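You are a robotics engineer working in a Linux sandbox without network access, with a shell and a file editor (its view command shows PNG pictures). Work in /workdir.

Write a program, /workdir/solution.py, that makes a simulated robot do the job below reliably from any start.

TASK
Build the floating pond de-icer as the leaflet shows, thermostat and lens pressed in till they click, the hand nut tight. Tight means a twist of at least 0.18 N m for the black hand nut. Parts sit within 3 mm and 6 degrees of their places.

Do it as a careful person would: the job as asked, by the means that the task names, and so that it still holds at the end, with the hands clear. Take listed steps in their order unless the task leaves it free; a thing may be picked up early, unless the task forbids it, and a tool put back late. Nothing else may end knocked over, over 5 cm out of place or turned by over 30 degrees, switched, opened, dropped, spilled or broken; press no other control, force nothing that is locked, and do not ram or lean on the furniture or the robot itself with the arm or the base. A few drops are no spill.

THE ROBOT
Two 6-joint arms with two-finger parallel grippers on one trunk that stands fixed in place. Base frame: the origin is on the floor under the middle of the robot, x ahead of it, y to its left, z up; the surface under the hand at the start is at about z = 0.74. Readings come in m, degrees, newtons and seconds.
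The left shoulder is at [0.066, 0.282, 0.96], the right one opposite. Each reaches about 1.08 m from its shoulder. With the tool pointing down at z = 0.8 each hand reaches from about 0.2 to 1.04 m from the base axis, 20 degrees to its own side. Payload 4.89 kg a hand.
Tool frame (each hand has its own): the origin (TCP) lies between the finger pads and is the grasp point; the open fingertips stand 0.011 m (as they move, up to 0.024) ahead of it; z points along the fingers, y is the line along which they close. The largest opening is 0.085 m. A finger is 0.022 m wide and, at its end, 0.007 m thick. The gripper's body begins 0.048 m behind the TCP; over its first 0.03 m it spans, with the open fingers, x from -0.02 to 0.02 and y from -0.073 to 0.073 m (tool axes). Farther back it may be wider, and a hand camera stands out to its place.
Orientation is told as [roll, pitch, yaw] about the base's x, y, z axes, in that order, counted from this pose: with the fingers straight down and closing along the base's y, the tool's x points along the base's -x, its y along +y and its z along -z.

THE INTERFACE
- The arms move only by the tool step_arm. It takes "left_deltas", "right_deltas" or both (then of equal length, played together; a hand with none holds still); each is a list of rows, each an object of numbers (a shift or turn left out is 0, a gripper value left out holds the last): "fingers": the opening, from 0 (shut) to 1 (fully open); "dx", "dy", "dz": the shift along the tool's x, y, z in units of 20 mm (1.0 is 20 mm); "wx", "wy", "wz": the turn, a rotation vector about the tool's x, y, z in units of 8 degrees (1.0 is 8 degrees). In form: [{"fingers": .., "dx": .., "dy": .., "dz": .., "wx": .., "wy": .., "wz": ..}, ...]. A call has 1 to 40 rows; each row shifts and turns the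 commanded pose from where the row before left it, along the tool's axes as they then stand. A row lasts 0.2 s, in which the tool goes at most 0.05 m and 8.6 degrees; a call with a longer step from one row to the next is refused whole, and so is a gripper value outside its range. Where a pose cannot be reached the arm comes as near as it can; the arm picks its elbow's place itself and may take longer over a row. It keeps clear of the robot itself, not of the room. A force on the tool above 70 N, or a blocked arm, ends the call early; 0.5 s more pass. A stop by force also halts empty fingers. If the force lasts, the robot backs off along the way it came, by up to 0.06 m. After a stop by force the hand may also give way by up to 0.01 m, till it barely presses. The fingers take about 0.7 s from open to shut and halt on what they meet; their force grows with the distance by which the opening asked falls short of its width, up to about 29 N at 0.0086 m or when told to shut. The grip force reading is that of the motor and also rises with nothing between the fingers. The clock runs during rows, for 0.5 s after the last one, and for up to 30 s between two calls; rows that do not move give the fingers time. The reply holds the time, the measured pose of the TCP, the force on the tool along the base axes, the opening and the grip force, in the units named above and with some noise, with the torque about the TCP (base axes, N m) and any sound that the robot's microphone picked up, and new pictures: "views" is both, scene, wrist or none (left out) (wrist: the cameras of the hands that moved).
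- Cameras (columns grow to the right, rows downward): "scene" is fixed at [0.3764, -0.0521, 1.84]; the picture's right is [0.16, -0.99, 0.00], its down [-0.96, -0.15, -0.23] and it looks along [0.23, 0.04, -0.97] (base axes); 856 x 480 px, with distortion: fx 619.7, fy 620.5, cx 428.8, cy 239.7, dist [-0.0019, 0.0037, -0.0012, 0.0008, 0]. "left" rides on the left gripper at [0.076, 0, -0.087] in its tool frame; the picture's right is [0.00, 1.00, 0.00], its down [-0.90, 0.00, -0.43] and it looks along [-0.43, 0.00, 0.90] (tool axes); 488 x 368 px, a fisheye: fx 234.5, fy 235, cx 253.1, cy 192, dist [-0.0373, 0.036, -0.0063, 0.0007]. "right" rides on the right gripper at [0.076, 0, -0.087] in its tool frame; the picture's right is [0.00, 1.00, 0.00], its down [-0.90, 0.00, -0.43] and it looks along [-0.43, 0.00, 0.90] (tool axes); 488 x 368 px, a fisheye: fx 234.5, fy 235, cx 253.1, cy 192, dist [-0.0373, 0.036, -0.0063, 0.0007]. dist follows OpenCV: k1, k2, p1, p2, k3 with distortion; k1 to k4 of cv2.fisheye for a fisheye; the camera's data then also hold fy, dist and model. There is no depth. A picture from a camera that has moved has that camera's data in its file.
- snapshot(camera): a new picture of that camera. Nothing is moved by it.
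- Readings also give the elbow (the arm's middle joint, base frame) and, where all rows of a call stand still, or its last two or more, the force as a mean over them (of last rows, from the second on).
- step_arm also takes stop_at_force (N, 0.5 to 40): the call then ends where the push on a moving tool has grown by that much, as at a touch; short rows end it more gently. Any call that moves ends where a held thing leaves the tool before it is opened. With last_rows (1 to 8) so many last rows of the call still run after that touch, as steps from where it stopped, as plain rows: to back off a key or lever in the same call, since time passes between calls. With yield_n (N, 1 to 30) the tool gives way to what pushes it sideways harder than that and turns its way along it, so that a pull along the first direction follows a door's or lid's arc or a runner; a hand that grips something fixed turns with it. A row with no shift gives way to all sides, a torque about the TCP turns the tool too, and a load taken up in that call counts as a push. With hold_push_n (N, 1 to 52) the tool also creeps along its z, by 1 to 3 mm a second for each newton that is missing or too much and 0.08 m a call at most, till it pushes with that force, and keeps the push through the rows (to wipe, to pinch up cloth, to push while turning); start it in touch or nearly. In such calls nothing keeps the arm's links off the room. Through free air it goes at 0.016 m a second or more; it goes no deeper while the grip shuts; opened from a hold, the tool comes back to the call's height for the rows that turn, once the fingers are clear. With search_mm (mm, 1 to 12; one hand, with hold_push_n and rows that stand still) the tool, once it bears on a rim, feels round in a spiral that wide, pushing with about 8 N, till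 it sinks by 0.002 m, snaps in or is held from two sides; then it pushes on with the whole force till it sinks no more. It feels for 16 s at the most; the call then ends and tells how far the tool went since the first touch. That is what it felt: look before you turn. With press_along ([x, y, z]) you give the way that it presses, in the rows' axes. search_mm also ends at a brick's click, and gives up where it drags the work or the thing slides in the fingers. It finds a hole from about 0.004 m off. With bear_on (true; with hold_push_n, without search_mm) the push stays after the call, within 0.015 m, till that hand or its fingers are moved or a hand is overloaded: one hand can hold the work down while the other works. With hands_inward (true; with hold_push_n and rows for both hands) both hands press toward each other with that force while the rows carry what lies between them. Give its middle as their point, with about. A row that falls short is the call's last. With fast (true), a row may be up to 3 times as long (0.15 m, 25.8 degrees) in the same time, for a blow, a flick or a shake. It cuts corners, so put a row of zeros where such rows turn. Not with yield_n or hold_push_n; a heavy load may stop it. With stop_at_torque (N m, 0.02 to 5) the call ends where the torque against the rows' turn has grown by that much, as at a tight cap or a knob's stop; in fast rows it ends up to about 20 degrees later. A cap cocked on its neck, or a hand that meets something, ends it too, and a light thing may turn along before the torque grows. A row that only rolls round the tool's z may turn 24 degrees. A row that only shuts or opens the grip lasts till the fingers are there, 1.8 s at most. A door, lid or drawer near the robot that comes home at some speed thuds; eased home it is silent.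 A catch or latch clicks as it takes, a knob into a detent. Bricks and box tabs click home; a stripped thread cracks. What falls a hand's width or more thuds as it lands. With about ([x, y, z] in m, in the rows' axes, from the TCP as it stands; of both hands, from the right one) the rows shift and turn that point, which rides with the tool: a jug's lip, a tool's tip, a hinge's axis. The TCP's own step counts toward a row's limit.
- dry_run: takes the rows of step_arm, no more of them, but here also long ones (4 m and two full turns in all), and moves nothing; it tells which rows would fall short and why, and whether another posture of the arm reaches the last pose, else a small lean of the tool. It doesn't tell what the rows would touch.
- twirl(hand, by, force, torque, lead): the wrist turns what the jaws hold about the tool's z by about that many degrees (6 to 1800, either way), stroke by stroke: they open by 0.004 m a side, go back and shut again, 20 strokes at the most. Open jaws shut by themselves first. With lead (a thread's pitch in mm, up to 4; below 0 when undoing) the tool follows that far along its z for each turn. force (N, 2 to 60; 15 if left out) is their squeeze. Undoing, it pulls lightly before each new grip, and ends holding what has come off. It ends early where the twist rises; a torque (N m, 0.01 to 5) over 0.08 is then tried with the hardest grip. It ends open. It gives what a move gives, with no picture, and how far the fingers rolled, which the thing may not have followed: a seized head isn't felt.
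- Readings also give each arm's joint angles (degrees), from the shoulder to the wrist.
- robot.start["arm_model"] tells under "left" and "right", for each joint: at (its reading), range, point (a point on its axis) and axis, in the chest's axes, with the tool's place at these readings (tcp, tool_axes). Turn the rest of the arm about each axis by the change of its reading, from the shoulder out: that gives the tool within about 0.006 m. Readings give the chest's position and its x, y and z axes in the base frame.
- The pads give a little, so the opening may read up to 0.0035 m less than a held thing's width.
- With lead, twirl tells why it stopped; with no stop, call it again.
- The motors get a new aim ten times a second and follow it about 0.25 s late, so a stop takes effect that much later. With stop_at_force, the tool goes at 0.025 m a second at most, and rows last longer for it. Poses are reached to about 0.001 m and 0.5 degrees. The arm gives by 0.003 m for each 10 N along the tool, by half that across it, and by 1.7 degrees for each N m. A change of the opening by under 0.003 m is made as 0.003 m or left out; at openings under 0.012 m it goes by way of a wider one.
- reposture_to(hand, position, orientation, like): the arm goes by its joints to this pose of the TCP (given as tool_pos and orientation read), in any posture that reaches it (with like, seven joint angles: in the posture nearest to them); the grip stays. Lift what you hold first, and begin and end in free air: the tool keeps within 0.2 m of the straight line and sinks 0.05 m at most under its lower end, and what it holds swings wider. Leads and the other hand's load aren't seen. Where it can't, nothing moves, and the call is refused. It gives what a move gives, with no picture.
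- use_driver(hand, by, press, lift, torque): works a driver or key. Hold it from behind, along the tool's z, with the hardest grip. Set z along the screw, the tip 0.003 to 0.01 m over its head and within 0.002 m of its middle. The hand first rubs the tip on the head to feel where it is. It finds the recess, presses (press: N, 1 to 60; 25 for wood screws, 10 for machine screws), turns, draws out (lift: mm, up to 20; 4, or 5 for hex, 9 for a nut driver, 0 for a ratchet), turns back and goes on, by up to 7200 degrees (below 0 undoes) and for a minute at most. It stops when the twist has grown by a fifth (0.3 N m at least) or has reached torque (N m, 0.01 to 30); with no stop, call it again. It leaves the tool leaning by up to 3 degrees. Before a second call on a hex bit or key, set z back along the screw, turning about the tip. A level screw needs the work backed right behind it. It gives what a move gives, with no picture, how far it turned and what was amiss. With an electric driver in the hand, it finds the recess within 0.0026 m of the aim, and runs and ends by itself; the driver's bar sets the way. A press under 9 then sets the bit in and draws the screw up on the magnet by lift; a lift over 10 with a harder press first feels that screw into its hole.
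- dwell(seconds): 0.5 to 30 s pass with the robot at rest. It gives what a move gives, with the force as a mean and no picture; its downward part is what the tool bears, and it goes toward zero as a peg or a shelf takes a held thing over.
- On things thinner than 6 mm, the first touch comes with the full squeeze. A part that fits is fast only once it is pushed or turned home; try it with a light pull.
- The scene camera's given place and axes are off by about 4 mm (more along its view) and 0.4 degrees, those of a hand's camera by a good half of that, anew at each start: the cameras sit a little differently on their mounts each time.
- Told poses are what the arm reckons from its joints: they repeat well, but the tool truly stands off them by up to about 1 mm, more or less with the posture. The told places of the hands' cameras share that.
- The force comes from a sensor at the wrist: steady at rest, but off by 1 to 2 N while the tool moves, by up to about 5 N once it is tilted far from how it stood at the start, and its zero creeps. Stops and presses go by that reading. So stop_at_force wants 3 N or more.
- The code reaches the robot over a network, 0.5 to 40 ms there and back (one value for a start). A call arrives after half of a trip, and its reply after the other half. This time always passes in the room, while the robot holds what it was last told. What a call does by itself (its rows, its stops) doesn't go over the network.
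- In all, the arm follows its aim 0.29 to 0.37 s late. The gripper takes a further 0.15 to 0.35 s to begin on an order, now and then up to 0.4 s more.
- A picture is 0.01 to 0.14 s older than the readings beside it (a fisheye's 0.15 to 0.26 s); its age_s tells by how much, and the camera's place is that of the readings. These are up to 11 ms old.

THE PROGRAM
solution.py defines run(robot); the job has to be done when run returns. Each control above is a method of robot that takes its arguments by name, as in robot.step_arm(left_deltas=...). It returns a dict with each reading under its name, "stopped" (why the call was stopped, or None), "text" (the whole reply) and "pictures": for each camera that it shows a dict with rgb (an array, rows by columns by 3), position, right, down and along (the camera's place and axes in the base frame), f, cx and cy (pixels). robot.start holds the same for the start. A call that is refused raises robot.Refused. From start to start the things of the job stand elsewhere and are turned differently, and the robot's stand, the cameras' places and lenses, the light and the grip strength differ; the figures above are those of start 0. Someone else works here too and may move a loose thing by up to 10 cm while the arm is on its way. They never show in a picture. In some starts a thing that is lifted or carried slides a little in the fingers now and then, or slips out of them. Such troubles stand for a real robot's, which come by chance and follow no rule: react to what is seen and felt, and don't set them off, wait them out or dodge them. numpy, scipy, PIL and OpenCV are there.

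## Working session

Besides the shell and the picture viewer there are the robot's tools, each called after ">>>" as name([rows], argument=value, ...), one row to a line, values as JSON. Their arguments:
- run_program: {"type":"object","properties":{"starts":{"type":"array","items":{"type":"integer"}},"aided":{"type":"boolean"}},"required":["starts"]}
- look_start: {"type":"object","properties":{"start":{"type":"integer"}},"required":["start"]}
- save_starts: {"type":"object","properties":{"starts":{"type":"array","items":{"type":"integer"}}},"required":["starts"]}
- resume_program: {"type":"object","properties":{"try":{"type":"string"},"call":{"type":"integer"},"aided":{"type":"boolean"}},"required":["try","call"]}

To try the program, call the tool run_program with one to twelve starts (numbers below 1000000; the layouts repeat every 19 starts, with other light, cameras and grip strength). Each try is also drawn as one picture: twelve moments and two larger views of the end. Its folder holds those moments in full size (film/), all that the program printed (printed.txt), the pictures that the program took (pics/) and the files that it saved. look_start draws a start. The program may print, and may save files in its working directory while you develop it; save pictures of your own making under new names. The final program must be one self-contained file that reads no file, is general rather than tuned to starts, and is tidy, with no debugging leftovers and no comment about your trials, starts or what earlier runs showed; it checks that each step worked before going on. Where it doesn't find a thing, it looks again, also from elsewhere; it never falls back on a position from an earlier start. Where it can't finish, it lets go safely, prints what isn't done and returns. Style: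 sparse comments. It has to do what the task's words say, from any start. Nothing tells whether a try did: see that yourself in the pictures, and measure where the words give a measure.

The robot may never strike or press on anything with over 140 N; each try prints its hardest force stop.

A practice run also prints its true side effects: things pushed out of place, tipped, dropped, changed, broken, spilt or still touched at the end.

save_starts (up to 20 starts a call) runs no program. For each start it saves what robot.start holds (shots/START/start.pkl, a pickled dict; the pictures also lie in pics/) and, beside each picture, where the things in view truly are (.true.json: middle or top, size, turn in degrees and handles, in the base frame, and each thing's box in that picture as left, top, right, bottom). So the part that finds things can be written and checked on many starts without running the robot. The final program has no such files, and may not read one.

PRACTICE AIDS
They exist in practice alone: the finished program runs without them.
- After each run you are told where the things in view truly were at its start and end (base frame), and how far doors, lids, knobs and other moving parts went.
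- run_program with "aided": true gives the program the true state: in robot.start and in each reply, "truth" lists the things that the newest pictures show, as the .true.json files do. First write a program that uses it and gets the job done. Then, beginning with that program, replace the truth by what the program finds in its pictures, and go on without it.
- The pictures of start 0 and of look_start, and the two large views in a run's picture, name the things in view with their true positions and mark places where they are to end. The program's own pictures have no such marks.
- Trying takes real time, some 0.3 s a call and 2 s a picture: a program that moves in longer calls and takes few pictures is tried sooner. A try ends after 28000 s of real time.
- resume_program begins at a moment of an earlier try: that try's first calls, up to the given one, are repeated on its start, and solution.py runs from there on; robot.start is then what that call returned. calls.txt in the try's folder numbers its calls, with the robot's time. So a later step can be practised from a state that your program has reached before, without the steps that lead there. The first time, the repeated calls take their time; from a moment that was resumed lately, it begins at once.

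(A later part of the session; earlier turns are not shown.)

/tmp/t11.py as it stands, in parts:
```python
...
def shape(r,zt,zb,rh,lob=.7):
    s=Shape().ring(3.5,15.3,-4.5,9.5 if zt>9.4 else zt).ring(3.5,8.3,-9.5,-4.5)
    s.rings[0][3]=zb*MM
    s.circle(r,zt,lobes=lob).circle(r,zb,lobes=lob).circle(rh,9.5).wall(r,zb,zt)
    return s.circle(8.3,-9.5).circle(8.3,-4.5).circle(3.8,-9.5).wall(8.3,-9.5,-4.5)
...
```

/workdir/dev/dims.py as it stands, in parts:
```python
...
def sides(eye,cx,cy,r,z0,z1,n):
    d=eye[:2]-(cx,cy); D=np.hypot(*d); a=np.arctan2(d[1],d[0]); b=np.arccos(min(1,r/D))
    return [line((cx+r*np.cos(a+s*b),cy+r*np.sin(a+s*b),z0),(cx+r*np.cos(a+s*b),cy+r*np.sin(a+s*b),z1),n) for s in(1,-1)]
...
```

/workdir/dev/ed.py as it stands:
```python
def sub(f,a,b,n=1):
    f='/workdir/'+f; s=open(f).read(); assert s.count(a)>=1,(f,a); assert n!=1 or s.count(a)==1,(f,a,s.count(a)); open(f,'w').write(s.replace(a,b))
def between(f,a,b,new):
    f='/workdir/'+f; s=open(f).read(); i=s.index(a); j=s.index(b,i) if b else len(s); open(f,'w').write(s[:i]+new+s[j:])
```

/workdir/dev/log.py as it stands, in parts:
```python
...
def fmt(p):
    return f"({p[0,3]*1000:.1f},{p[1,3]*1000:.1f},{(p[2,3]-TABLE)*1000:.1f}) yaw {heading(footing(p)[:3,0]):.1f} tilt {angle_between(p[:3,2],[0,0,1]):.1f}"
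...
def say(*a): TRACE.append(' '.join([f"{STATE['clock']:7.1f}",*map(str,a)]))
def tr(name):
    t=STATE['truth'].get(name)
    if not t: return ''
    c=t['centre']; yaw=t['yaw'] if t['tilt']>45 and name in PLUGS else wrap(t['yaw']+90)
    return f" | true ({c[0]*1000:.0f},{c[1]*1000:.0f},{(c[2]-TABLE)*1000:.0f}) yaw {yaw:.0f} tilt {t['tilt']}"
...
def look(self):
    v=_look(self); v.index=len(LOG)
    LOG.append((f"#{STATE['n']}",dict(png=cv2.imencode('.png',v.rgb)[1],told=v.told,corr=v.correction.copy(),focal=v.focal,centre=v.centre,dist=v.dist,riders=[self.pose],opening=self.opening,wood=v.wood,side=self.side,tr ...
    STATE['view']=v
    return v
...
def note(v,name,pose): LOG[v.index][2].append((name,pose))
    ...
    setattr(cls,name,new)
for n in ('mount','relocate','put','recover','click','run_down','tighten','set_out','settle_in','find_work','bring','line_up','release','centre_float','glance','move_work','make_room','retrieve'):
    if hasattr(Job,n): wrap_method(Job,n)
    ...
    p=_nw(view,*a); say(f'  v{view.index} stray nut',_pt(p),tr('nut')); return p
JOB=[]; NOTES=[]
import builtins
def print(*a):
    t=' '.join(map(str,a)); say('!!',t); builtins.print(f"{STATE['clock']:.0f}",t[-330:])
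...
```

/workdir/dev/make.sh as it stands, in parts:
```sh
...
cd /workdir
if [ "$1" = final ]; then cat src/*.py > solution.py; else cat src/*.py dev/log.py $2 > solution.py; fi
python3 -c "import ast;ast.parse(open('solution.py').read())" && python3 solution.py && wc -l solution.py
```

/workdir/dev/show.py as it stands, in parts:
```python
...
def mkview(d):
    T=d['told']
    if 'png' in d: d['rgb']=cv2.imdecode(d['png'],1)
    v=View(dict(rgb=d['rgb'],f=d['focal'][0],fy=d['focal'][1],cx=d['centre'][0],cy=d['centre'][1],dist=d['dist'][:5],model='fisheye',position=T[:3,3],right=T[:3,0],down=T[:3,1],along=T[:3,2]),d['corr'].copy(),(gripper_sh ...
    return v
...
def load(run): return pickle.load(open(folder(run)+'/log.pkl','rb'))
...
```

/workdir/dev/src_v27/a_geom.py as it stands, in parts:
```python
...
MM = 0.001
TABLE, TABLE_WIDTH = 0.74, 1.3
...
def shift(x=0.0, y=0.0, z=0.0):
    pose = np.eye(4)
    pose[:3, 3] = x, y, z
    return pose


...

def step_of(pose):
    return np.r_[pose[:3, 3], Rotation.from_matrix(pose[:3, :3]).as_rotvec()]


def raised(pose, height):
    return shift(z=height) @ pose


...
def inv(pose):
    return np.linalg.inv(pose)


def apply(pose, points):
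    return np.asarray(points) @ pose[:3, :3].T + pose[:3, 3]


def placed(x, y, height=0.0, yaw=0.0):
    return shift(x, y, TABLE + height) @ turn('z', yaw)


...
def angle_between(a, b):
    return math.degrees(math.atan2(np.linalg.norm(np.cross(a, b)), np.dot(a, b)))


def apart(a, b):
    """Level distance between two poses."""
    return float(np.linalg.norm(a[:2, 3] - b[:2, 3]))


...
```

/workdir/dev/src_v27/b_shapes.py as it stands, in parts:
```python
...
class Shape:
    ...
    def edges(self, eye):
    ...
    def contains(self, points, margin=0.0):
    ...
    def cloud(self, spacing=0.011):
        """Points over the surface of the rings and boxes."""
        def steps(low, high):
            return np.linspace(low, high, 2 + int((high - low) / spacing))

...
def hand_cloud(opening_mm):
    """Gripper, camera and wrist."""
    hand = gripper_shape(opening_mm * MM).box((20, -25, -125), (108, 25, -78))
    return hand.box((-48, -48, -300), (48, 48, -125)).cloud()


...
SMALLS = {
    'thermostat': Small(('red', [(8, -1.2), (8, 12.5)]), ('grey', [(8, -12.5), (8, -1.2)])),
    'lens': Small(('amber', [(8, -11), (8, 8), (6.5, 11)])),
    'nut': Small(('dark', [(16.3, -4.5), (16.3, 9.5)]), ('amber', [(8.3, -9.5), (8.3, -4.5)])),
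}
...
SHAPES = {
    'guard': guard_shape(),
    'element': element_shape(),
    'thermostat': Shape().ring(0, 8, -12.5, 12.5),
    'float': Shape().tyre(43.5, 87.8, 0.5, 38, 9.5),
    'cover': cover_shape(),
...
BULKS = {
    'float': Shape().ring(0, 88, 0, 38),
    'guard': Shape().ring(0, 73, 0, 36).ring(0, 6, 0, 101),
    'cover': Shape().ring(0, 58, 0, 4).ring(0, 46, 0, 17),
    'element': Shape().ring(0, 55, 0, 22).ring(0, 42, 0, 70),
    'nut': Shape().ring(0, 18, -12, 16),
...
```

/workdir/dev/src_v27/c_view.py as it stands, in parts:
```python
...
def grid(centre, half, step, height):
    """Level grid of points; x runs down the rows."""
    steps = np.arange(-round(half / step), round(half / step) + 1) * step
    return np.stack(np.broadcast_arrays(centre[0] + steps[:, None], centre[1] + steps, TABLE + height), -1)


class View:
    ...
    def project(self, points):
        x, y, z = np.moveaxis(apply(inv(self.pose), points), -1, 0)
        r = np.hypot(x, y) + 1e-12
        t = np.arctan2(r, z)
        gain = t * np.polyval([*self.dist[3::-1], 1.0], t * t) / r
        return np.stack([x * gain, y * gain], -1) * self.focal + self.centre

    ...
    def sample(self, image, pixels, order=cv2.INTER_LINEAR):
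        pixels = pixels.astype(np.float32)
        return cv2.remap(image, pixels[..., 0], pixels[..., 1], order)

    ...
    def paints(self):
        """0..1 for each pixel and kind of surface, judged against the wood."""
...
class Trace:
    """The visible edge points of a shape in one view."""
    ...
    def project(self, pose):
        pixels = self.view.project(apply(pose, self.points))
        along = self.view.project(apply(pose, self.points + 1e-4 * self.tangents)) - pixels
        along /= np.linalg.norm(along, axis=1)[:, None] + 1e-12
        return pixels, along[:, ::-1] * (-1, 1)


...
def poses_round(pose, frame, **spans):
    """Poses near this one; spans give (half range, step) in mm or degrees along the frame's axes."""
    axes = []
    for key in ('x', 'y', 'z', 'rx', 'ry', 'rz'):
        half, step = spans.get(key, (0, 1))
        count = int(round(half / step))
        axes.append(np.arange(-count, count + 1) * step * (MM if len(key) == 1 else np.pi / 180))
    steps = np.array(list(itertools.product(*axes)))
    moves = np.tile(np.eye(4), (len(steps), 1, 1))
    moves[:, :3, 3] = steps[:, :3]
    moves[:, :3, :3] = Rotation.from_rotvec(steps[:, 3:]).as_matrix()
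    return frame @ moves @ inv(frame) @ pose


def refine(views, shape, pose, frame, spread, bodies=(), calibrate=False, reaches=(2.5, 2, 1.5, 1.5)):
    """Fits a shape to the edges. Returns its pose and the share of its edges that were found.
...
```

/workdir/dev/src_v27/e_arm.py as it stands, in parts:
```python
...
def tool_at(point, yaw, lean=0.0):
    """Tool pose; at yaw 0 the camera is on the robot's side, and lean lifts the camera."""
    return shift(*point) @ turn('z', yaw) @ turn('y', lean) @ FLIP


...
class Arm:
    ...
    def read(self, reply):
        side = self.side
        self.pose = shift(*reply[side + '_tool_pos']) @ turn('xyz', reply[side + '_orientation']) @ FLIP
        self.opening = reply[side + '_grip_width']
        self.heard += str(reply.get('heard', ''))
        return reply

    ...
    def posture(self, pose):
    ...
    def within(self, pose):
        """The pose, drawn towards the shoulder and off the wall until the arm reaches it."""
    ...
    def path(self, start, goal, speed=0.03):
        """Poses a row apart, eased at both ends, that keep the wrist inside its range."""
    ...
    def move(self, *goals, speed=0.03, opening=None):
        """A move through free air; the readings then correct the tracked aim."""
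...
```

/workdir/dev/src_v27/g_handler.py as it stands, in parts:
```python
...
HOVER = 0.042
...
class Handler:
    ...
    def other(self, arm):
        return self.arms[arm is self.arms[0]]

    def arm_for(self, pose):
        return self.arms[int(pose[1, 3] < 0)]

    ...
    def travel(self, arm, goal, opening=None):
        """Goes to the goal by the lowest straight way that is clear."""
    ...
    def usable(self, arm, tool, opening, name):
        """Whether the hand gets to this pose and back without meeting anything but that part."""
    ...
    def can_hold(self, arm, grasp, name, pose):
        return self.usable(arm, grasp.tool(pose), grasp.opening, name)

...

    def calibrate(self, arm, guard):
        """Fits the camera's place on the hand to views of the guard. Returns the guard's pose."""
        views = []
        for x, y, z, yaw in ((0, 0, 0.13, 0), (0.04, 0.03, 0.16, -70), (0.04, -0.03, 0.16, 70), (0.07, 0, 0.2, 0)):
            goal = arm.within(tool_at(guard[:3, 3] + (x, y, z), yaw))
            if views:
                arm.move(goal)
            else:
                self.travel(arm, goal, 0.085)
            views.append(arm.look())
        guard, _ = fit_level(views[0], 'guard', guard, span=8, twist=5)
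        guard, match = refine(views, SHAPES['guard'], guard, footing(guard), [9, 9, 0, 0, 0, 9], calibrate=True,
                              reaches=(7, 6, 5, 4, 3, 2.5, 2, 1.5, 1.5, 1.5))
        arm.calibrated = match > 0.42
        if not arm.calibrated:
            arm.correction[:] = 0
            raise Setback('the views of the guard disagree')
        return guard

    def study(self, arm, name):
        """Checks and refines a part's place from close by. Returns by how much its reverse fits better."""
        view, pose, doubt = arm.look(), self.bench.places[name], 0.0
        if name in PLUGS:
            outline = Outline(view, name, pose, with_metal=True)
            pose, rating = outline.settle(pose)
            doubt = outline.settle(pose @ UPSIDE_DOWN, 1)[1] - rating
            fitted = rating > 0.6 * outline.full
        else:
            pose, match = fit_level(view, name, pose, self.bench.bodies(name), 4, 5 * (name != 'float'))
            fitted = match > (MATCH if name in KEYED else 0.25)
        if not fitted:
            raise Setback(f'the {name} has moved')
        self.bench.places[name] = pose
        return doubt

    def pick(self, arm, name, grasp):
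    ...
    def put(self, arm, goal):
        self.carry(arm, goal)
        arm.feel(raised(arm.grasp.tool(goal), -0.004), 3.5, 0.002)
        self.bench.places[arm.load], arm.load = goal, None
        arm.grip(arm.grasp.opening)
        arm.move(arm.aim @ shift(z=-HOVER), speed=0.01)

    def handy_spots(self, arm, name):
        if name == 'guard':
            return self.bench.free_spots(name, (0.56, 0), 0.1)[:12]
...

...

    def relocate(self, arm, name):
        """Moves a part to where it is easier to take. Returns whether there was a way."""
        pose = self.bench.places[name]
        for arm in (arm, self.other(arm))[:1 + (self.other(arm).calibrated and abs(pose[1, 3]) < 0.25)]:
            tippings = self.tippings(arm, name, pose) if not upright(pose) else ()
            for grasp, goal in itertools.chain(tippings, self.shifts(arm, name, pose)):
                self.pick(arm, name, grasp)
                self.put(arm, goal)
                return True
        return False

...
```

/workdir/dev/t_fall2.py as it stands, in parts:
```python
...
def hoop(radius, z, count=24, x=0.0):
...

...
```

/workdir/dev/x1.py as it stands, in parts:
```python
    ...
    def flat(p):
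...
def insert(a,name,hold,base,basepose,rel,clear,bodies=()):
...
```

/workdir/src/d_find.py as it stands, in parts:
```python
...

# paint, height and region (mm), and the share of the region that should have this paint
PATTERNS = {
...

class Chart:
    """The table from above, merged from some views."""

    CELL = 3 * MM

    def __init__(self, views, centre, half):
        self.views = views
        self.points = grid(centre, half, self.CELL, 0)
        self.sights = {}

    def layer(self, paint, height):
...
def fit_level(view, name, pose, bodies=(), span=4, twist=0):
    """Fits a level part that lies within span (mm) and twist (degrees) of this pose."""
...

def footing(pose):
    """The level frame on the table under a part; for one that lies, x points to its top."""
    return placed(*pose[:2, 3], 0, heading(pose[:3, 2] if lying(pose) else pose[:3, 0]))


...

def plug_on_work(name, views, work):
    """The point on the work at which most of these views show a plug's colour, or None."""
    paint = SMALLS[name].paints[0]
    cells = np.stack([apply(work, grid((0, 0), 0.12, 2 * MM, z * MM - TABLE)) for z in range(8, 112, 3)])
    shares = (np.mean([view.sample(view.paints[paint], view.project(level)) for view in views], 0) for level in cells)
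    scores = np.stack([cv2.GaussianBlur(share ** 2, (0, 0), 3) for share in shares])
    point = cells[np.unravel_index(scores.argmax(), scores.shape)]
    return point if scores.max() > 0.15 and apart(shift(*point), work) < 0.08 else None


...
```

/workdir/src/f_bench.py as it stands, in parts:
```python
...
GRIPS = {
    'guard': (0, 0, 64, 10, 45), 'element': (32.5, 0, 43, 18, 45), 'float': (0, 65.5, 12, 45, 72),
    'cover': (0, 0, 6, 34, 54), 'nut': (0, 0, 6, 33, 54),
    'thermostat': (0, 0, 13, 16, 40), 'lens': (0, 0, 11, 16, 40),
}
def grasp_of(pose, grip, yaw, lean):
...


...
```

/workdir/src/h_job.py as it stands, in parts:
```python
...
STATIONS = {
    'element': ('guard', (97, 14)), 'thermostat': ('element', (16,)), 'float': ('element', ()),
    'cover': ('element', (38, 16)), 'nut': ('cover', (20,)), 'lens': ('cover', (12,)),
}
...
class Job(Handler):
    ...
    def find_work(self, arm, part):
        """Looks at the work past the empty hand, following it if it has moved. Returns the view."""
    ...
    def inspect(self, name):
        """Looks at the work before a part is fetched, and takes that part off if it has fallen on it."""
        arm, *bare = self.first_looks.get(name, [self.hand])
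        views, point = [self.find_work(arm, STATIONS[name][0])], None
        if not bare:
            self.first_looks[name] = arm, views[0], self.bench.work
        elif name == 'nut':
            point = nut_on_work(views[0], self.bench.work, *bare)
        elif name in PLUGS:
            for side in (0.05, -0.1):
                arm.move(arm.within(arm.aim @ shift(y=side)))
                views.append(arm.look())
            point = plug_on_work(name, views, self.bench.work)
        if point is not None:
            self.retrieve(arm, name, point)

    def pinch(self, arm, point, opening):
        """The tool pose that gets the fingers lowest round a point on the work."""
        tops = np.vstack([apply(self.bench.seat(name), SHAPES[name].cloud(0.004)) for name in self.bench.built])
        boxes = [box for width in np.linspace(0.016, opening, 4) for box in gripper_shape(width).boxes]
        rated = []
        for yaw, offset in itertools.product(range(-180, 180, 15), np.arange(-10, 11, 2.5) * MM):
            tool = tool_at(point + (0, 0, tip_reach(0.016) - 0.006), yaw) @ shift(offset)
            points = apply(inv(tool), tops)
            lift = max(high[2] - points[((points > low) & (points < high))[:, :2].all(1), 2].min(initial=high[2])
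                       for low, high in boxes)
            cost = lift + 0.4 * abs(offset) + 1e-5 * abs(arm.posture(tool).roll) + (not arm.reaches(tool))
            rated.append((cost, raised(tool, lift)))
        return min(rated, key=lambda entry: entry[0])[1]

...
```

```bash
cd /workdir && cp -r src dev/src_v28 && python3 - <<'EOF'
exec(open('dev/ed.py').read())
sub('src/a_geom.py','''def step_of(pose):''','''def nudges(steps):
    poses = np.tile(np.eye(4), (len(steps), 1, 1))
    poses[:, :3, 3] = steps[:, :3]
    poses[:, :3, :3] = Rotation.from_rotvec(steps[:, 3:]).as_matrix()
    return poses


def step_of(pose):''')
sub('src/c_view.py','''    steps = np.array(list(itertools.product(*axes)))
    moves = np.tile(np.eye(4), (len(steps), 1, 1))
    moves[:, :3, 3] = steps[:, :3]
    moves[:, :3, :3] = Rotation.from_rotvec(steps[:, 3:]).as_matrix()
    return frame @ moves @ inv(frame) @ pose
''','''    return frame @ nudges(np.array(list(itertools.product(*axes)))) @ inv(frame) @ pose
''')
sub('src/d_find.py','''# paint, height and region (mm), and the share''','''def hoop(radius, z, count, x=0.0):
    return [(x + radius * math.cos(a), radius * math.sin(a), z) for a in np.arange(count) * 2 * np.pi / count]


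# paint, height and region (mm), and the share''')
sub('src/d_find.py','''

class Chart:''','''
# paint, its weight and places (mm) that tell how a big part lies after a fall
FALLEN = {
    'element': [('light', 0.6, hoop(51.5, 3, 24)), ('light', -0.6, hoop(66, 3, 12)),
                ('dark', 0.35, [point for z in (28, 46, 64) for point in hoop(5, z, 3, 32.5)]),
                ('dark', -0.2, hoop(20, 58, 8, 32.5)),
                ('grey', 0.25, hoop(8, 18, 4) + hoop(8, 12, 4, -31) + hoop(6, 8, 4, 32))],
    'float': [('dark', 1, hoop(84, 19, 24) + hoop(47, 19, 12) + hoop(65, 35, 8) + hoop(65, 3, 8))],
    'cover': [('teal', 1, hoop(54, 2, 24) + hoop(14, 15, 4)), ('teal', -1, hoop(66, 2, 12))],
}


class Chart:''')
sub('src/d_find.py','''def footing(pose):''','''def flat(pose):
    return pose[2, 2] > 0.996 and pose[2, 3] < TABLE + 0.005


def footing(pose):''')
sub('src/d_find.py','''def plug_on_work(''','''def fit_fallen(views, name, place):
    """Fits a big part that has fallen near this place, by colour and then by edges. Returns its pose and a rating."""
    random, fits = np.random.default_rng(0), []
    hull = np.vstack([marks for _, weight, marks in FALLEN[name] if weight > 0]) * MM

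    @functools.cache
    def blurred(view, paint, blur):
        return cv2.GaussianBlur(view.paints[paint] * view.unhidden, (0, 0), blur)

    def rate(poses, blur):
        ratings = 30 * np.minimum((poses[:, 2, :3] @ hull.T).min(1) + poses[:, 2, 3] - TABLE + 3 * MM, 0)
        ratings -= (poses[:, 2, 2] < 0) * (name != 'element')
        for view, (paint, weight, marks) in itertools.product(views, FALLEN[name]):
            points = np.multiply(marks, MM) @ poses[:, :3, :3].transpose(0, 2, 1) + poses[:, None, :3, 3]
            ratings += weight * view.sample(blurred(view, paint, blur), view.project(points)).mean(1) / len(views)
        return ratings

    for start in grid(place[:2, 3], 0.16, 0.08, 0.05).reshape(-1, 3):
        poses = shift(*start) @ nudges(random.normal(0, [0.025] * 3 + [2] * 3, (2000, 6)))
        for spread in np.geomspace(1, 0.08, 10):
            ratings = rate(poses, 1 + 4 * spread)
            for _ in range(6):
                near = poses @ nudges(spread * random.normal(0, [0.01] * 3 + [0.3] * 3, (len(poses), 6)))
                gains = rate(near, 1 + 4 * spread) - ratings
                poses[gains > 0], ratings = near[gains > 0], ratings + np.maximum(gains, 0)
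            poses = poses[np.argsort(-ratings)[:max(len(poses) // 2, 100)]]
        pose, match = refine(views, SHAPES[name], poses[0], poses[0], [4, 4, 4, 5, 5, 5], reaches=(5, 4, 3, 2, 1.5))
        fits.append((pose, match + rate(pose[None], 1)[0]))
    return max(fits, key=lambda fit: fit[1])


def plug_on_work(''')
between('src/g_handler.py','    def calibrate(self, arm, guard):',"        guard, _ = fit_level(views[0]",'''    def look_round(self, arm, pose):
        """Views of a place from four sides."""
        views = []
        for x, y, z, yaw in ((0, 0, 0.13, 0), (0.04, 0.03, 0.16, -70), (0.04, -0.03, 0.16, 70), (0.07, 0, 0.2, 0)):
            goal = arm.within(tool_at(pose[:3, 3] + (x, y, z), yaw))
            if views:
                arm.move(goal)
            else:
                self.travel(arm, goal, 0.085)
            views.append(arm.look())
        return views

    def calibrate(self, arm, guard):
        """Fits the camera's place on the hand to views of the guard. Returns the guard's pose."""
        views = self.look_round(arm, guard)
''')
sub('src/g_handler.py','''            fitted = rating > 0.6 * outline.full
        else:
''','''            fitted = rating > 0.6 * outline.full
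        elif name in FALLEN and not flat(pose):
            fitted = refine([view], SHAPES[name], pose, pose, [2] * 6)[1] > 0.2
        else:
''')
sub('src/g_handler.py','''    def relocate(self, arm, name):''','''    def rightings(self, arm, name, pose):
        """Grasps and goals that set a fallen big part on the table, flat or leaning so little that it settles flat."""
        bodies, spots, rated = [(SHAPES[name], pose), *self.bench.bodies()], self.handy_spots(arm, name), []
        for side, yaw, lean in itertools.product((1, -1), range(-180, 180, 15), range(-90, 91, 15)):
            grasp = grasp_of(placed(0, 0), np.multiply(GRIPS[name], (1, side, 1, 1, 1)), yaw, lean)
            tool = grasp.tool(pose)
            cost = angle_between(tool[:3, 2], (0, 0, -1)) + 0.8 * abs(lean) + 0.1 * abs(arm.posture(tool).roll)
            rated.append((cost, grasp, tool, np.clip(lean, -55, 55)))
        for _, grasp, tool, lean in sorted(rated, key=lambda entry: entry[0]):
            way = (tool, tool @ shift(z=-HOVER), raised(tool @ shift(z=-HOVER), HOVER))
            hand = np.vstack([apply(step, hand_cloud(round(grasp.opening / MM))) for step in way])
            if self.usable(arm, tool, grasp.opening, 'work') and not any(
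                    shape.contains(apply(inv(place), hand), 2 * MM).any() for shape, place in bodies):
                for spot, yaw in itertools.product(spots, (0, 45, -45, 90, -90, 135, -135)):
                    goal = tool_at((0, 0, 0), yaw, lean) @ grasp.hold
                    goal = placed(*spot - goal[:2, 3], -apply(goal, BULKS[name].cloud())[:, 2].min()) @ goal
                    if self.can_hold(arm, grasp, name, goal):
                        yield grasp, goal

    def relocate(self, arm, name):''')
sub('src/h_job.py','''        views, point = [self.find_work(arm, STATIONS[name][0])], None
''','''        if bare and name in FALLEN:
            self.salvage(name)
        views, point = [self.find_work(arm, STATIONS[name][0])], None
''')
sub('src/h_job.py','''    def pinch(self, arm, point, opening):''','''    def salvage(self, name):
        """Sets a big part back on the table if it has fallen over or on the work."""
        bench = self.bench
        self.find_work(self.hand, next(part for part in bench.built[::-1] if part not in SMALLS))
        pose = bench.places.get(name, bench.work)
        for _ in range(3):
            place, arm = placed(*pose[:2, 3], 0.05), self.arm_for(pose)
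            pose, rating = fit_fallen(self.look_round(arm, place), name, place)
            if flat(pose) or apart(pose, place) < 0.06:
                break
        if rating < 1.1:
            return
        bench.places.pop(name, None)
        for arm in () if flat(pose) else (arm, self.other(arm)):
            for grasp, goal in self.rightings(arm, name, pose):
                bench.places[name] = pose
                self.pick(arm, name, grasp)
                return self.put(arm, goal)
        bench.places[name] = placed(*pose[:2, 3])

    def pinch(self, arm, point, opening):''')
sub('dev/log.py',"'make_room','retrieve')","'make_room','retrieve','salvage')")
sub('dev/log.py',"JOB=[]; NOTES=[]","""_ff=fit_fallen
def fit_fallen(views,name,*a):
    p,q=_ff(views,name,*a); [note(v,name,p) for v in views]; t=STATE['truth'].get(name)
    say(f'  v{views[0].index} fallen',name,fmt(p),'q %.2f'%q,'err %.1f'%(np.linalg.norm(apply(p,[0,0,dict(element=34.3,float=19,cover=8.4)[name]*MM])-t['centre'])*1000) if t else '',tr(name)); return p,q
JOB=[]; NOTES=[]""")
EOF
python3 dev/mkres.py True && dev/make.sh log dev/h_res.py
```

```text
2050 solution.py
```

>>> resume_program(try="030_start138", call=61, aided=true)

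```text
start 138: the program ran to its end; ended at 343 s after 70 calls; force stops 0; side effects: none; picture: runs/043_start138/film.png
truly, at the start (base frame, m): slotted heater guard middle [0.781, -0.042, 0.79], turned -101.0 degrees; heating element middle [0.558, -0.194, 0.774], turned -1.0 degrees; ring float middle [0.688, 0.184, 0.759], turned 10.0 degrees; teal cover middle [0.752, -0.243, 0.748], turned 126.0 degrees; red thermostat middle [0.668, -0.412, 0.748], turned 59.0 degrees; black hand nut middle [0.512, -0.319, 0.749], turned -114.0 degrees; amber lens middle [0.765, 0.351, 0.748], turned 66.0 degrees
truly, at the end (base frame, m): slotted heater guard middle [0.611, -0.039, 0.79], turned -89.0 degrees; heating element middle [0.612, -0.039, 0.784], turned -89.0 degrees; ring float middle [0.688, 0.184, 0.759], turned 10.0 degrees; teal cover middle [0.753, -0.252, 0.748], turned 127.0 degrees; red thermostat middle [0.668, -0.412, 0.748], turned 59.0 degrees; black hand nut middle [0.512, -0.319, 0.749], turned -114.0 degrees; amber lens middle [0.765, 0.351, 0.748], turned 66.0 degrees
DROPPED element from [ 51. -32. 130.] to [ 146. -137.   15.] tilt 142
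INSTALLED element
END 343 s, cpu 45 calls 70 views 21
```

>>> resume_program(try="030_start138", call=61, aided=true)

```text
start 138: the program ran to its end; ended at 1621 s after 481 calls; force stops 0; side effects: none; picture: runs/044_start138/film.png
truly, at the start (base frame, m): slotted heater guard middle [0.781, -0.042, 0.79], turned -101.0 degrees; heating element middle [0.558, -0.194, 0.774], turned -1.0 degrees; ring float middle [0.688, 0.184, 0.759], turned 10.0 degrees; teal cover middle [0.752, -0.243, 0.748], turned 126.0 degrees; red thermostat middle [0.668, -0.412, 0.748], turned 59.0 degrees; black hand nut middle [0.512, -0.319, 0.749], turned -114.0 degrees; amber lens middle [0.765, 0.351, 0.748], turned 66.0 degrees
truly, at the end (base frame, m): slotted heater guard middle [0.606, -0.029, 0.79], turned -82.0 degrees; heating element middle [0.756, -0.125, 0.788], turned -120.0 degrees; ring float middle [0.688, 0.184, 0.759], turned 10.0 degrees; teal cover middle [0.752, -0.243, 0.748], turned 126.0 degrees; red thermostat middle [0.668, -0.412, 0.748], turned 59.0 degrees; black hand nut middle [0.512, -0.319, 0.749], turned -114.0 degrees; amber lens middle [0.765, 0.351, 0.748], turned 66.0 degrees
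DROPPED element from [ 24. -63. 130.] to [143. -89.  48.] tilt 103
233 Trying again: the element has moved.
284 Trying again: the element has moved.
337 Trying again: the element has moved.
389 Trying again: the element has moved.
442 Trying again: the element has moved.
494 Trying again: the element has moved.
545 Trying again: the element has moved.
598 Trying again: the element has moved.
650 Trying again: the element has moved.
701 Trying again: the element has moved.
754 Trying again: the element has moved.
806 Trying again: the element has moved.
930 Trying again: the element does not stay in view.
1162 Trying again: the element does not stay in view.
1391 Trying again: the element does not stay in view.
1616 Trying again: the element does not stay in view.
1616 Not done: element, thermostat, float, cover, nut, lens (a step keeps failing).
END 1621 s, cpu 502 calls 481 views 213
```

>>> resume_program(try="030_start138", call=141, aided=true)

```text
start 138: the program ran to its end; ended at 454 s after 58 calls; force stops 0; side effects: none; picture: runs/045_start138/film.png
truly, at the start (base frame, m): slotted heater guard middle [0.781, -0.042, 0.79], turned -101.0 degrees; heating element middle [0.558, -0.194, 0.774], turned -1.0 degrees; ring float middle [0.688, 0.184, 0.759], turned 10.0 degrees; teal cover middle [0.752, -0.243, 0.748], turned 126.0 degrees; red thermostat middle [0.668, -0.412, 0.748], turned 59.0 degrees; black hand nut middle [0.512, -0.319, 0.749], turned -114.0 degrees; amber lens middle [0.765, 0.351, 0.748], turned 66.0 degrees
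truly, at the end (base frame, m): slotted heater guard middle [0.611, -0.039, 0.79], turned -89.0 degrees; heating element middle [0.611, -0.039, 0.784], turned -88.0 degrees; ring float middle [0.611, -0.04, 0.79], turned 129.0 degrees; teal cover middle [0.752, -0.243, 0.748], turned 126.0 degrees; red thermostat middle [0.58, -0.04, 0.769], turned -113.0 degrees; black hand nut middle [0.512, -0.319, 0.749], turned -114.0 degrees; amber lens middle [0.765, 0.351, 0.748], turned 66.0 degrees
DROPPED float from [ 79.  -9. 130.] to [100. -12.  59.] tilt 30
INSTALLED float
END 454 s, cpu 16 calls 58 views 16
```

```bash
cd /workdir && wc -l solution.py && sed -n 1,40p runs/044_start138/trace.txt | cut -c1-210; echo; sed -n 1,30p runs/043_start138/trace.txt | cut -c1-210
```

```text
2050 solution.py
  145.6    >> #2 right {}  ['heard: thud'] z 197.9 F [0.2, 1.0, -0.3] Tz -0.01 w 0.0852
  149.2   v0 dropped  | true (756,-125,48) yaw -30 tilt 103  | true (606,-29,50) yaw 8 tilt 0
  150.7 recover #7
  150.7 mount #7 element
  150.7 salvage #7 element
  150.7 find_work #7 right guard
  153.9   v1 fit guard (605.8,-28.9,-0.0) yaw 8.2 tilt 0.0 m 0.76 moved 1.6  | true (606,-29,50) yaw 8 tilt 0
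  171.1   v2 fallen element (725.0,-108.0,59.1) yaw -30.4 tilt 103.2 q 1.09 err 4.0  | true (756,-125,48) yaw -30 tilt 103
  206.1   v6 fallen element (726.1,-107.8,58.4) yaw -30.0 tilt 103.7 q 1.27 err 2.5  | true (756,-125,48) yaw -30 tilt 103
  206.1 pick #25 right element 
  233.1 !! Trying again: the element has moved.
  233.1 recover #30
  236.6 mount #31 element
  236.6 salvage #31 element
  236.6 find_work #31 right guard
  239.8   v12 fit guard (605.6,-28.6,-0.0) yaw 7.9 tilt 0.0 m 0.72 moved 0.3  | true (606,-29,50) yaw 8 tilt 0
  257.2   v13 fallen element (726.1,-108.0,58.2) yaw -29.7 tilt 103.4 q 1.28 err 2.5  | true (756,-125,48) yaw -30 tilt 103
  257.2 pick #41 right element 
  284.3 !! Trying again: the element has moved.
  284.3 recover #46
  287.8 mount #47 element
  287.8 salvage #47 element
  287.8 find_work #47 right guard
  291.0   v19 fit guard (605.8,-28.8,-0.0) yaw 7.9 tilt 0.0 m 0.75 moved 0.2  | true (606,-29,50) yaw 8 tilt 0
  308.3   v20 fallen element (726.0,-107.9,58.3) yaw -29.7 tilt 103.6 q 1.26 err 2.6  | true (756,-125,48) yaw -30 tilt 103
  308.3 pick #57 right element 
  337.3 !! Trying again: the element has moved.
  337.3 recover #62
  340.7 mount #63 element
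  340.7 salvage #63 element
  340.7 find_work #63 right guard
  344.0   v26 fit guard (605.8,-28.9,-0.0) yaw 8.1 tilt 0.0 m 0.75 moved 0.1  | true (606,-29,50) yaw 8 tilt 0
  361.3   v27 fallen element (726.2,-107.4,58.4) yaw -29.8 tilt 103.4 q 1.28 err 2.7  | true (756,-125,48) yaw -30 tilt 103
  361.3 pick #73 right element 
  389.1 !! Trying again: the element has moved.
  389.1 recover #78
  392.6 mount #79 element
  392.6 salvage #79 element
  392.6 find_work #79 right guard
  395.8   v33 fit guard (605.7,-28.7,-0.0) yaw 8.2 tilt 0.0 m 0.76 moved 0.3  | true (606,-29,50) yaw 8 tilt 0

  145.8    >> #2 right {}  ['heard: thud'] z 198.2 F [0.1, 0.6, 0.2] Tz -0.01 w 0.0852
  149.4   v0 dropped  | true (760,-173,15) yaw -102 tilt 142  | true (612,-39,50) yaw 1 tilt 0
  150.9 recover #7
  150.9 mount #7 element
  150.9 salvage #7 element
  150.9 find_work #7 right guard
  154.1   v1 fit guard (611.3,-38.6,-0.0) yaw 1.0 tilt 0.0 m 0.70 moved 0.2  | true (612,-39,50) yaw 1 tilt 0
  170.3   v2 fallen element (747.7,-191.5,44.4) yaw 56.6 tilt 143.0 q 1.56 err 2.6  | true (760,-173,15) yaw -102 tilt 142
  206.9   v6 fallen element (748.0,-191.1,45.4) yaw 56.4 tilt 142.5 q 1.46 err 3.3  | true (760,-173,15) yaw -102 tilt 142
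  206.9 pick #25 left element 
  247.5   picked (772.1,-122.8,51.5) yaw 70.1 tilt 53.1 w 0.018
  247.5 put #34 left (480.0,250.0,31.5) yaw 45.0 tilt 35.0
  265.8 find_work #39 right guard
  275.6   v12 fit guard (611.1,-38.4,-0.0) yaw 1.2 tilt 0.0 m 0.70 moved 0.3  | true (612,-39,50) yaw 1 tilt 0
  275.6 glance #42 element
  284.5   v13 fit element (483.6,265.5,0.0) yaw -162.8 tilt 0.0 m 0.85 moved 1.5  | true (483,264,34) yaw -163 tilt 0
  284.5 pick #45 left element 
  292.6   v14 fit element (483.9,264.8,0.0) yaw -162.9 tilt 0.0 m 0.84 moved 0.8  | true (483,264,34) yaw -163 tilt 0
  296.8   v15 fit element (483.7,264.8,0.0) yaw -163.1 tilt 0.0 m 0.73 moved 0.2  | true (483,264,34) yaw -163 tilt 0
  301.7   picked (452.4,255.4,87.5) yaw -162.9 tilt 0.1 w 0.018
  301.7 bring #53 left
  308.5   v16 hold element [-0.8, 0.8, -0.0, -0.0, 0.0, -0.2] (496.9,120.9,35.4) yaw 1.1 tilt 0.1  | true (497,120,69) yaw 1 tilt 0
  308.5 line_up #55 left guard
  313.8   v17 hold element [-0.0, 0.2, -0.0, -0.0, 0.0, 0.0] (686.6,-36.2,130.2) yaw 1.1 tilt 0.1  | true (686,-37,165) yaw 1 tilt 0
  313.8   v17 fit guard (611.4,-38.6,-0.0) yaw 1.5 tilt 0.0 m 0.73 moved 0.4  | true (612,-39,50) yaw 1 tilt 0
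  316.4   v18 hold element [-0.4, 0.2, -0.0, -0.0, 0.0, -0.1] (611.8,-38.5,129.9) yaw 1.8 tilt 0.3  | true (611,-39,164) yaw 2 tilt 0
  316.4   v18 fit guard (612.0,-38.4,-0.0) yaw 1.4 tilt 0.0 m 0.68 moved 0.6  | true (612,-39,50) yaw 1 tilt 0
  320.9   lowered gap 97.5
  320.9   v19 hold element [0.5, -0.2, -0.0, -0.0, 0.0, 0.1] (612.0,-38.8,107.5) yaw 1.7 tilt 0.3  | true (612,-39,142) yaw 2 tilt 0
  320.9   v19 fit guard (611.5,-38.4,-0.0) yaw 1.1 tilt 0.0 m 0.79 moved 0.4  | true (612,-39,50) yaw 1 tilt 0
```

```bash
cd /workdir && python3 dev/ov.py 400 44/6,7/element 44/10,11/raw 43/10,11/raw 45/6,7/raw && python3 - <<'EOF'
import sys; sys.path.insert(0,'dev')
from show import *
for r,f,idx,n in (('44',6,(10,11),'element'),('43',6,(10,11),'element')):
    L=load(r); p=L[f][2][0][1]
    for i in idx:
        v=mkview(L[i][1]); q,m=refine([v],SHAPES[n],p,p,[2]*6); print(r,i,len(Trace(v,SHAPES[n],p,[]).points),round(m,2))
EOF
```

```text
44 10 65 0.79
44 11 3 0.0
43 10 129 0.58
43 11 122 0.74
```

View /workdir/pics/a.png

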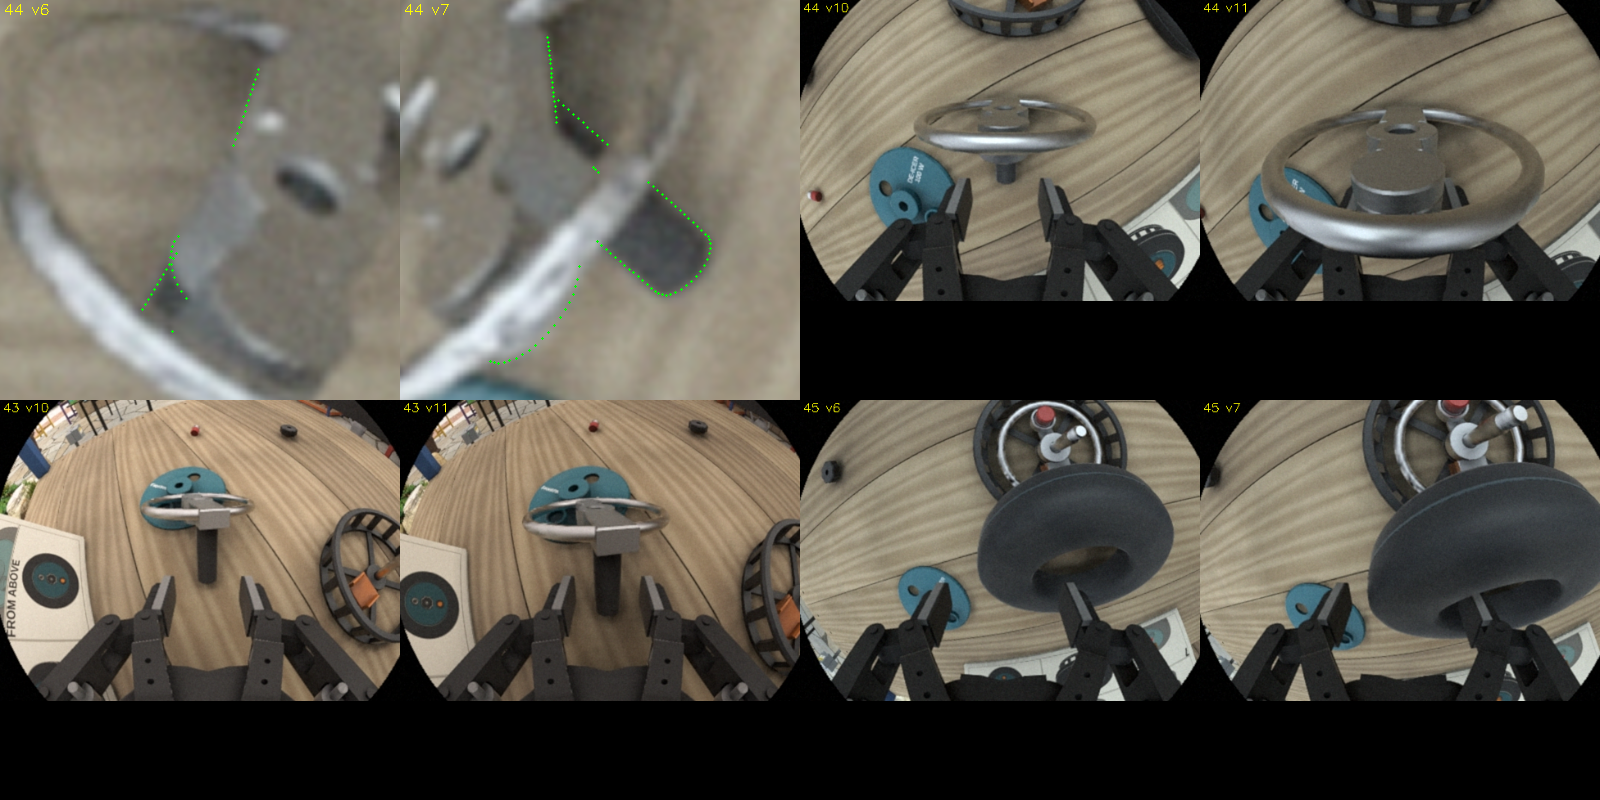

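```bash
cd /workdir && python3 - <<'EOF'
exec(open('dev/ed.py').read())
sub('src/g_handler.py',"""            fitted = refine([view], SHAPES[name], pose, pose, [2] * 6)[1] > 0.2
""","""            hidden = len(Trace(view, SHAPES[name], pose, ()).points) < 50
            fitted = hidden or refine([view], SHAPES[name], pose, pose, [2] * 6)[1] > 0.2
""")
EOF
dev/make.sh log dev/h_res.py
```

```text
2051 solution.py
```

>>> resume_program(try="030_start138", call=61, aided=true)

```text
start 138: the program ran to its end; ended at 313 s after 67 calls; force stops 0; side effects: none; picture: runs/046_start138/film.png
truly, at the start (base frame, m): slotted heater guard middle [0.781, -0.042, 0.79], turned -101.0 degrees; heating element middle [0.558, -0.194, 0.774], turned -1.0 degrees; ring float middle [0.688, 0.184, 0.759], turned 10.0 degrees; teal cover middle [0.752, -0.243, 0.748], turned 126.0 degrees; red thermostat middle [0.668, -0.412, 0.748], turned 59.0 degrees; black hand nut middle [0.512, -0.319, 0.749], turned -114.0 degrees; amber lens middle [0.765, 0.351, 0.748], turned 66.0 degrees
truly, at the end (base frame, m): slotted heater guard middle [0.606, -0.037, 0.79], turned -85.0 degrees; heating element middle [0.607, -0.037, 0.784], turned -86.0 degrees; ring float middle [0.688, 0.184, 0.759], turned 10.0 degrees; teal cover middle [0.752, -0.243, 0.748], turned 126.0 degrees; red thermostat middle [0.668, -0.412, 0.748], turned 59.0 degrees; black hand nut middle [0.512, -0.319, 0.749], turned -114.0 degrees; amber lens middle [0.765, 0.351, 0.748], turned 66.0 degrees
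DROPPED element from [ 57. -23. 130.] to [163. -67.  44.] tilt 106
INSTALLED element
END 313 s, cpu 45 calls 67 views 21
```

>>> resume_program(try="030_start138", call=61, aided=true)

```text
start 138: the program ran to its end; ended at 2735 s after 882 calls; force stops 0; side effects: none; picture: runs/047_start138/film.png
truly, at the start (base frame, m): slotted heater guard middle [0.781, -0.042, 0.79], turned -101.0 degrees; heating element middle [0.558, -0.194, 0.774], turned -1.0 degrees; ring float middle [0.688, 0.184, 0.759], turned 10.0 degrees; teal cover middle [0.752, -0.243, 0.748], turned 126.0 degrees; red thermostat middle [0.668, -0.412, 0.748], turned 59.0 degrees; black hand nut middle [0.512, -0.319, 0.749], turned -114.0 degrees; amber lens middle [0.765, 0.351, 0.748], turned 66.0 degrees
truly, at the end (base frame, m): slotted heater guard middle [0.61, -0.028, 0.79], turned -91.0 degrees; heating element middle [0.737, -0.216, 0.767], turned -162.0 degrees; ring float middle [0.688, 0.184, 0.759], turned 10.0 degrees; teal cover middle [0.753, -0.243, 0.748], turned 126.0 degrees; red thermostat middle [0.668, -0.412, 0.748], turned 59.0 degrees; black hand nut middle [0.512, -0.319, 0.749], turned -114.0 degrees; amber lens middle [0.765, 0.351, 0.748], turned 66.0 degrees
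DROPPED element from [ -11. -106.  130.] to [ 123. -180.   27.] tilt 126
309 Trying again: the element does not stay in view.
471 Trying again: the element does not stay in view.
583 Trying again: the element does not lie as expected.
744 Trying again: the element does not stay in view.
906 Trying again: the element does not stay in view.
1071 Trying again: the element does not stay in view.
1235 Trying again: the element does not stay in view.
1398 Trying again: the element does not stay in view.
1560 Trying again: the element does not stay in view.
1725 Trying again: the element does not stay in view.
1890 Trying again: the element does not stay in view.
2052 Trying again: the element does not stay in view.
2221 Trying again: the element does not stay in view.
2389 Trying again: the element does not stay in view.
2559 Trying again: the element does not stay in view.
2730 Trying again: the element does not stay in view.
2730 Not done: element, thermostat, float, cover, nut, lens (a step keeps failing).
END 2735 s, cpu 764 calls 882 views 407
```

>>> resume_program(try="030_start139", call=69, aided=true)

```text
start 139: the program ran to its end; ended at 268 s after 50 calls; force stops 0; side effects: none; picture: runs/048_start139/film.png
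truly, at the start (base frame, m): slotted heater guard middle [0.828, 0.095, 0.79], turned -92.0 degrees; heating element middle [0.667, -0.071, 0.774], turned -115.0 degrees; ring float middle [0.766, 0.297, 0.759], turned -81.0 degrees; teal cover middle [0.838, -0.097, 0.748], turned -110.0 degrees; red thermostat middle [0.617, 0.077, 0.748], turned -88.0 degrees; black hand nut middle [0.761, -0.213, 0.749], turned 15.0 degrees; amber lens middle [0.708, 0.138, 0.748], turned -14.0 degrees
truly, at the end (base frame, m): slotted heater guard middle [0.484, 0.0, 0.79], turned -91.0 degrees; heating element middle [0.484, 0.0, 0.784], turned -91.0 degrees; ring float middle [0.766, 0.297, 0.759], turned -81.0 degrees; teal cover middle [0.838, -0.097, 0.748], turned -110.0 degrees; red thermostat middle [0.617, 0.077, 0.748], turned -88.0 degrees; black hand nut middle [0.761, -0.213, 0.749], turned 15.0 degrees; amber lens middle [0.708, 0.138, 0.748], turned -14.0 degrees
DROPPED element from [ 37.   4. 130.] to [113. -12.  34.] tilt 0
INSTALLED element
END 268 s, cpu 28 calls 50 views 16
```

>>> resume_program(try="030_start139", call=69, aided=true)

```text
start 139: the program ran to its end; ended at 463 s after 119 calls; force stops 0; side effects: none; picture: runs/049_start139/film.png
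truly, at the start (base frame, m): slotted heater guard middle [0.828, 0.095, 0.79], turned -92.0 degrees; heating element middle [0.667, -0.071, 0.774], turned -115.0 degrees; ring float middle [0.766, 0.297, 0.759], turned -81.0 degrees; teal cover middle [0.838, -0.097, 0.748], turned -110.0 degrees; red thermostat middle [0.617, 0.077, 0.748], turned -88.0 degrees; black hand nut middle [0.761, -0.213, 0.749], turned 15.0 degrees; amber lens middle [0.708, 0.138, 0.748], turned -14.0 degrees
truly, at the end (base frame, m): slotted heater guard middle [0.503, -0.002, 0.79], turned -89.0 degrees; heating element middle [0.503, -0.002, 0.784], turned -89.0 degrees; ring float middle [0.766, 0.297, 0.759], turned -81.0 degrees; teal cover middle [0.838, -0.097, 0.748], turned -110.0 degrees; red thermostat middle [0.617, 0.077, 0.748], turned -88.0 degrees; black hand nut middle [0.761, -0.213, 0.749], turned 15.0 degrees; amber lens middle [0.708, 0.138, 0.748], turned -14.0 degrees
DROPPED element from [ 55.  -6. 130.] to [ 234. -135.   34.] tilt 0
251 Trying again: the element has slid in the fingers.
343 Trying again: the element has slid in the fingers.
INSTALLED element
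END 463 s, cpu 76 calls 119 views 40
```

>>> resume_program(try="030_start139", call=173, aided=true)

```text
start 139: the program ran to its end; ended at 516 s after 58 calls; force stops 0; side effects: none; picture: runs/050_start139/film.png
truly, at the start (base frame, m): slotted heater guard middle [0.828, 0.095, 0.79], turned -92.0 degrees; heating element middle [0.667, -0.071, 0.774], turned -115.0 degrees; ring float middle [0.766, 0.297, 0.759], turned -81.0 degrees; teal cover middle [0.838, -0.097, 0.748], turned -110.0 degrees; red thermostat middle [0.617, 0.077, 0.748], turned -88.0 degrees; black hand nut middle [0.761, -0.213, 0.749], turned 15.0 degrees; amber lens middle [0.708, 0.138, 0.748], turned -14.0 degrees
truly, at the end (base frame, m): slotted heater guard middle [0.503, -0.001, 0.79], turned -93.0 degrees; heating element middle [0.504, -0.001, 0.784], turned -92.0 degrees; ring float middle [0.503, -0.001, 0.79], turned -69.0 degrees; teal cover middle [0.838, -0.097, 0.748], turned -110.0 degrees; red thermostat middle [0.473, 0.0, 0.769], turned -154.0 degrees; black hand nut middle [0.761, -0.213, 0.749], turned 15.0 degrees; amber lens middle [0.708, 0.138, 0.748], turned -14.0 degrees
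DROPPED float from [ 70. -15. 130.] to [60. 26. 67.] tilt 39
INSTALLED float
END 516 s, cpu 19 calls 58 views 16
```

>>> resume_program(try="030_start139", call=207, aided=true)

```text
start 139: the program ran to its end; ended at 558 s after 49 calls; force stops 0; side effects: none; picture: runs/051_start139/film.png
truly, at the start (base frame, m): slotted heater guard middle [0.828, 0.095, 0.79], turned -92.0 degrees; heating element middle [0.667, -0.071, 0.774], turned -115.0 degrees; ring float middle [0.766, 0.297, 0.759], turned -81.0 degrees; teal cover middle [0.838, -0.097, 0.748], turned -110.0 degrees; red thermostat middle [0.617, 0.077, 0.748], turned -88.0 degrees; black hand nut middle [0.761, -0.213, 0.749], turned 15.0 degrees; amber lens middle [0.708, 0.138, 0.748], turned -14.0 degrees
truly, at the end (base frame, m): slotted heater guard middle [0.504, 0.002, 0.79], turned -93.0 degrees; heating element middle [0.504, 0.001, 0.784], turned -92.0 degrees; ring float middle [0.503, 0.003, 0.79], turned -93.0 degrees; teal cover middle [0.504, 0.001, 0.817], turned -93.0 degrees; black hand nut middle [0.761, -0.213, 0.749], turned 15.0 degrees; amber lens middle [0.708, 0.138, 0.748], turned -14.0 degrees
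DROPPED cover from [ 76.   3. 117.] to [154.  10.   8.] tilt 0
INSTALLED cover
END 558 s, cpu 19 calls 49 views 15
```

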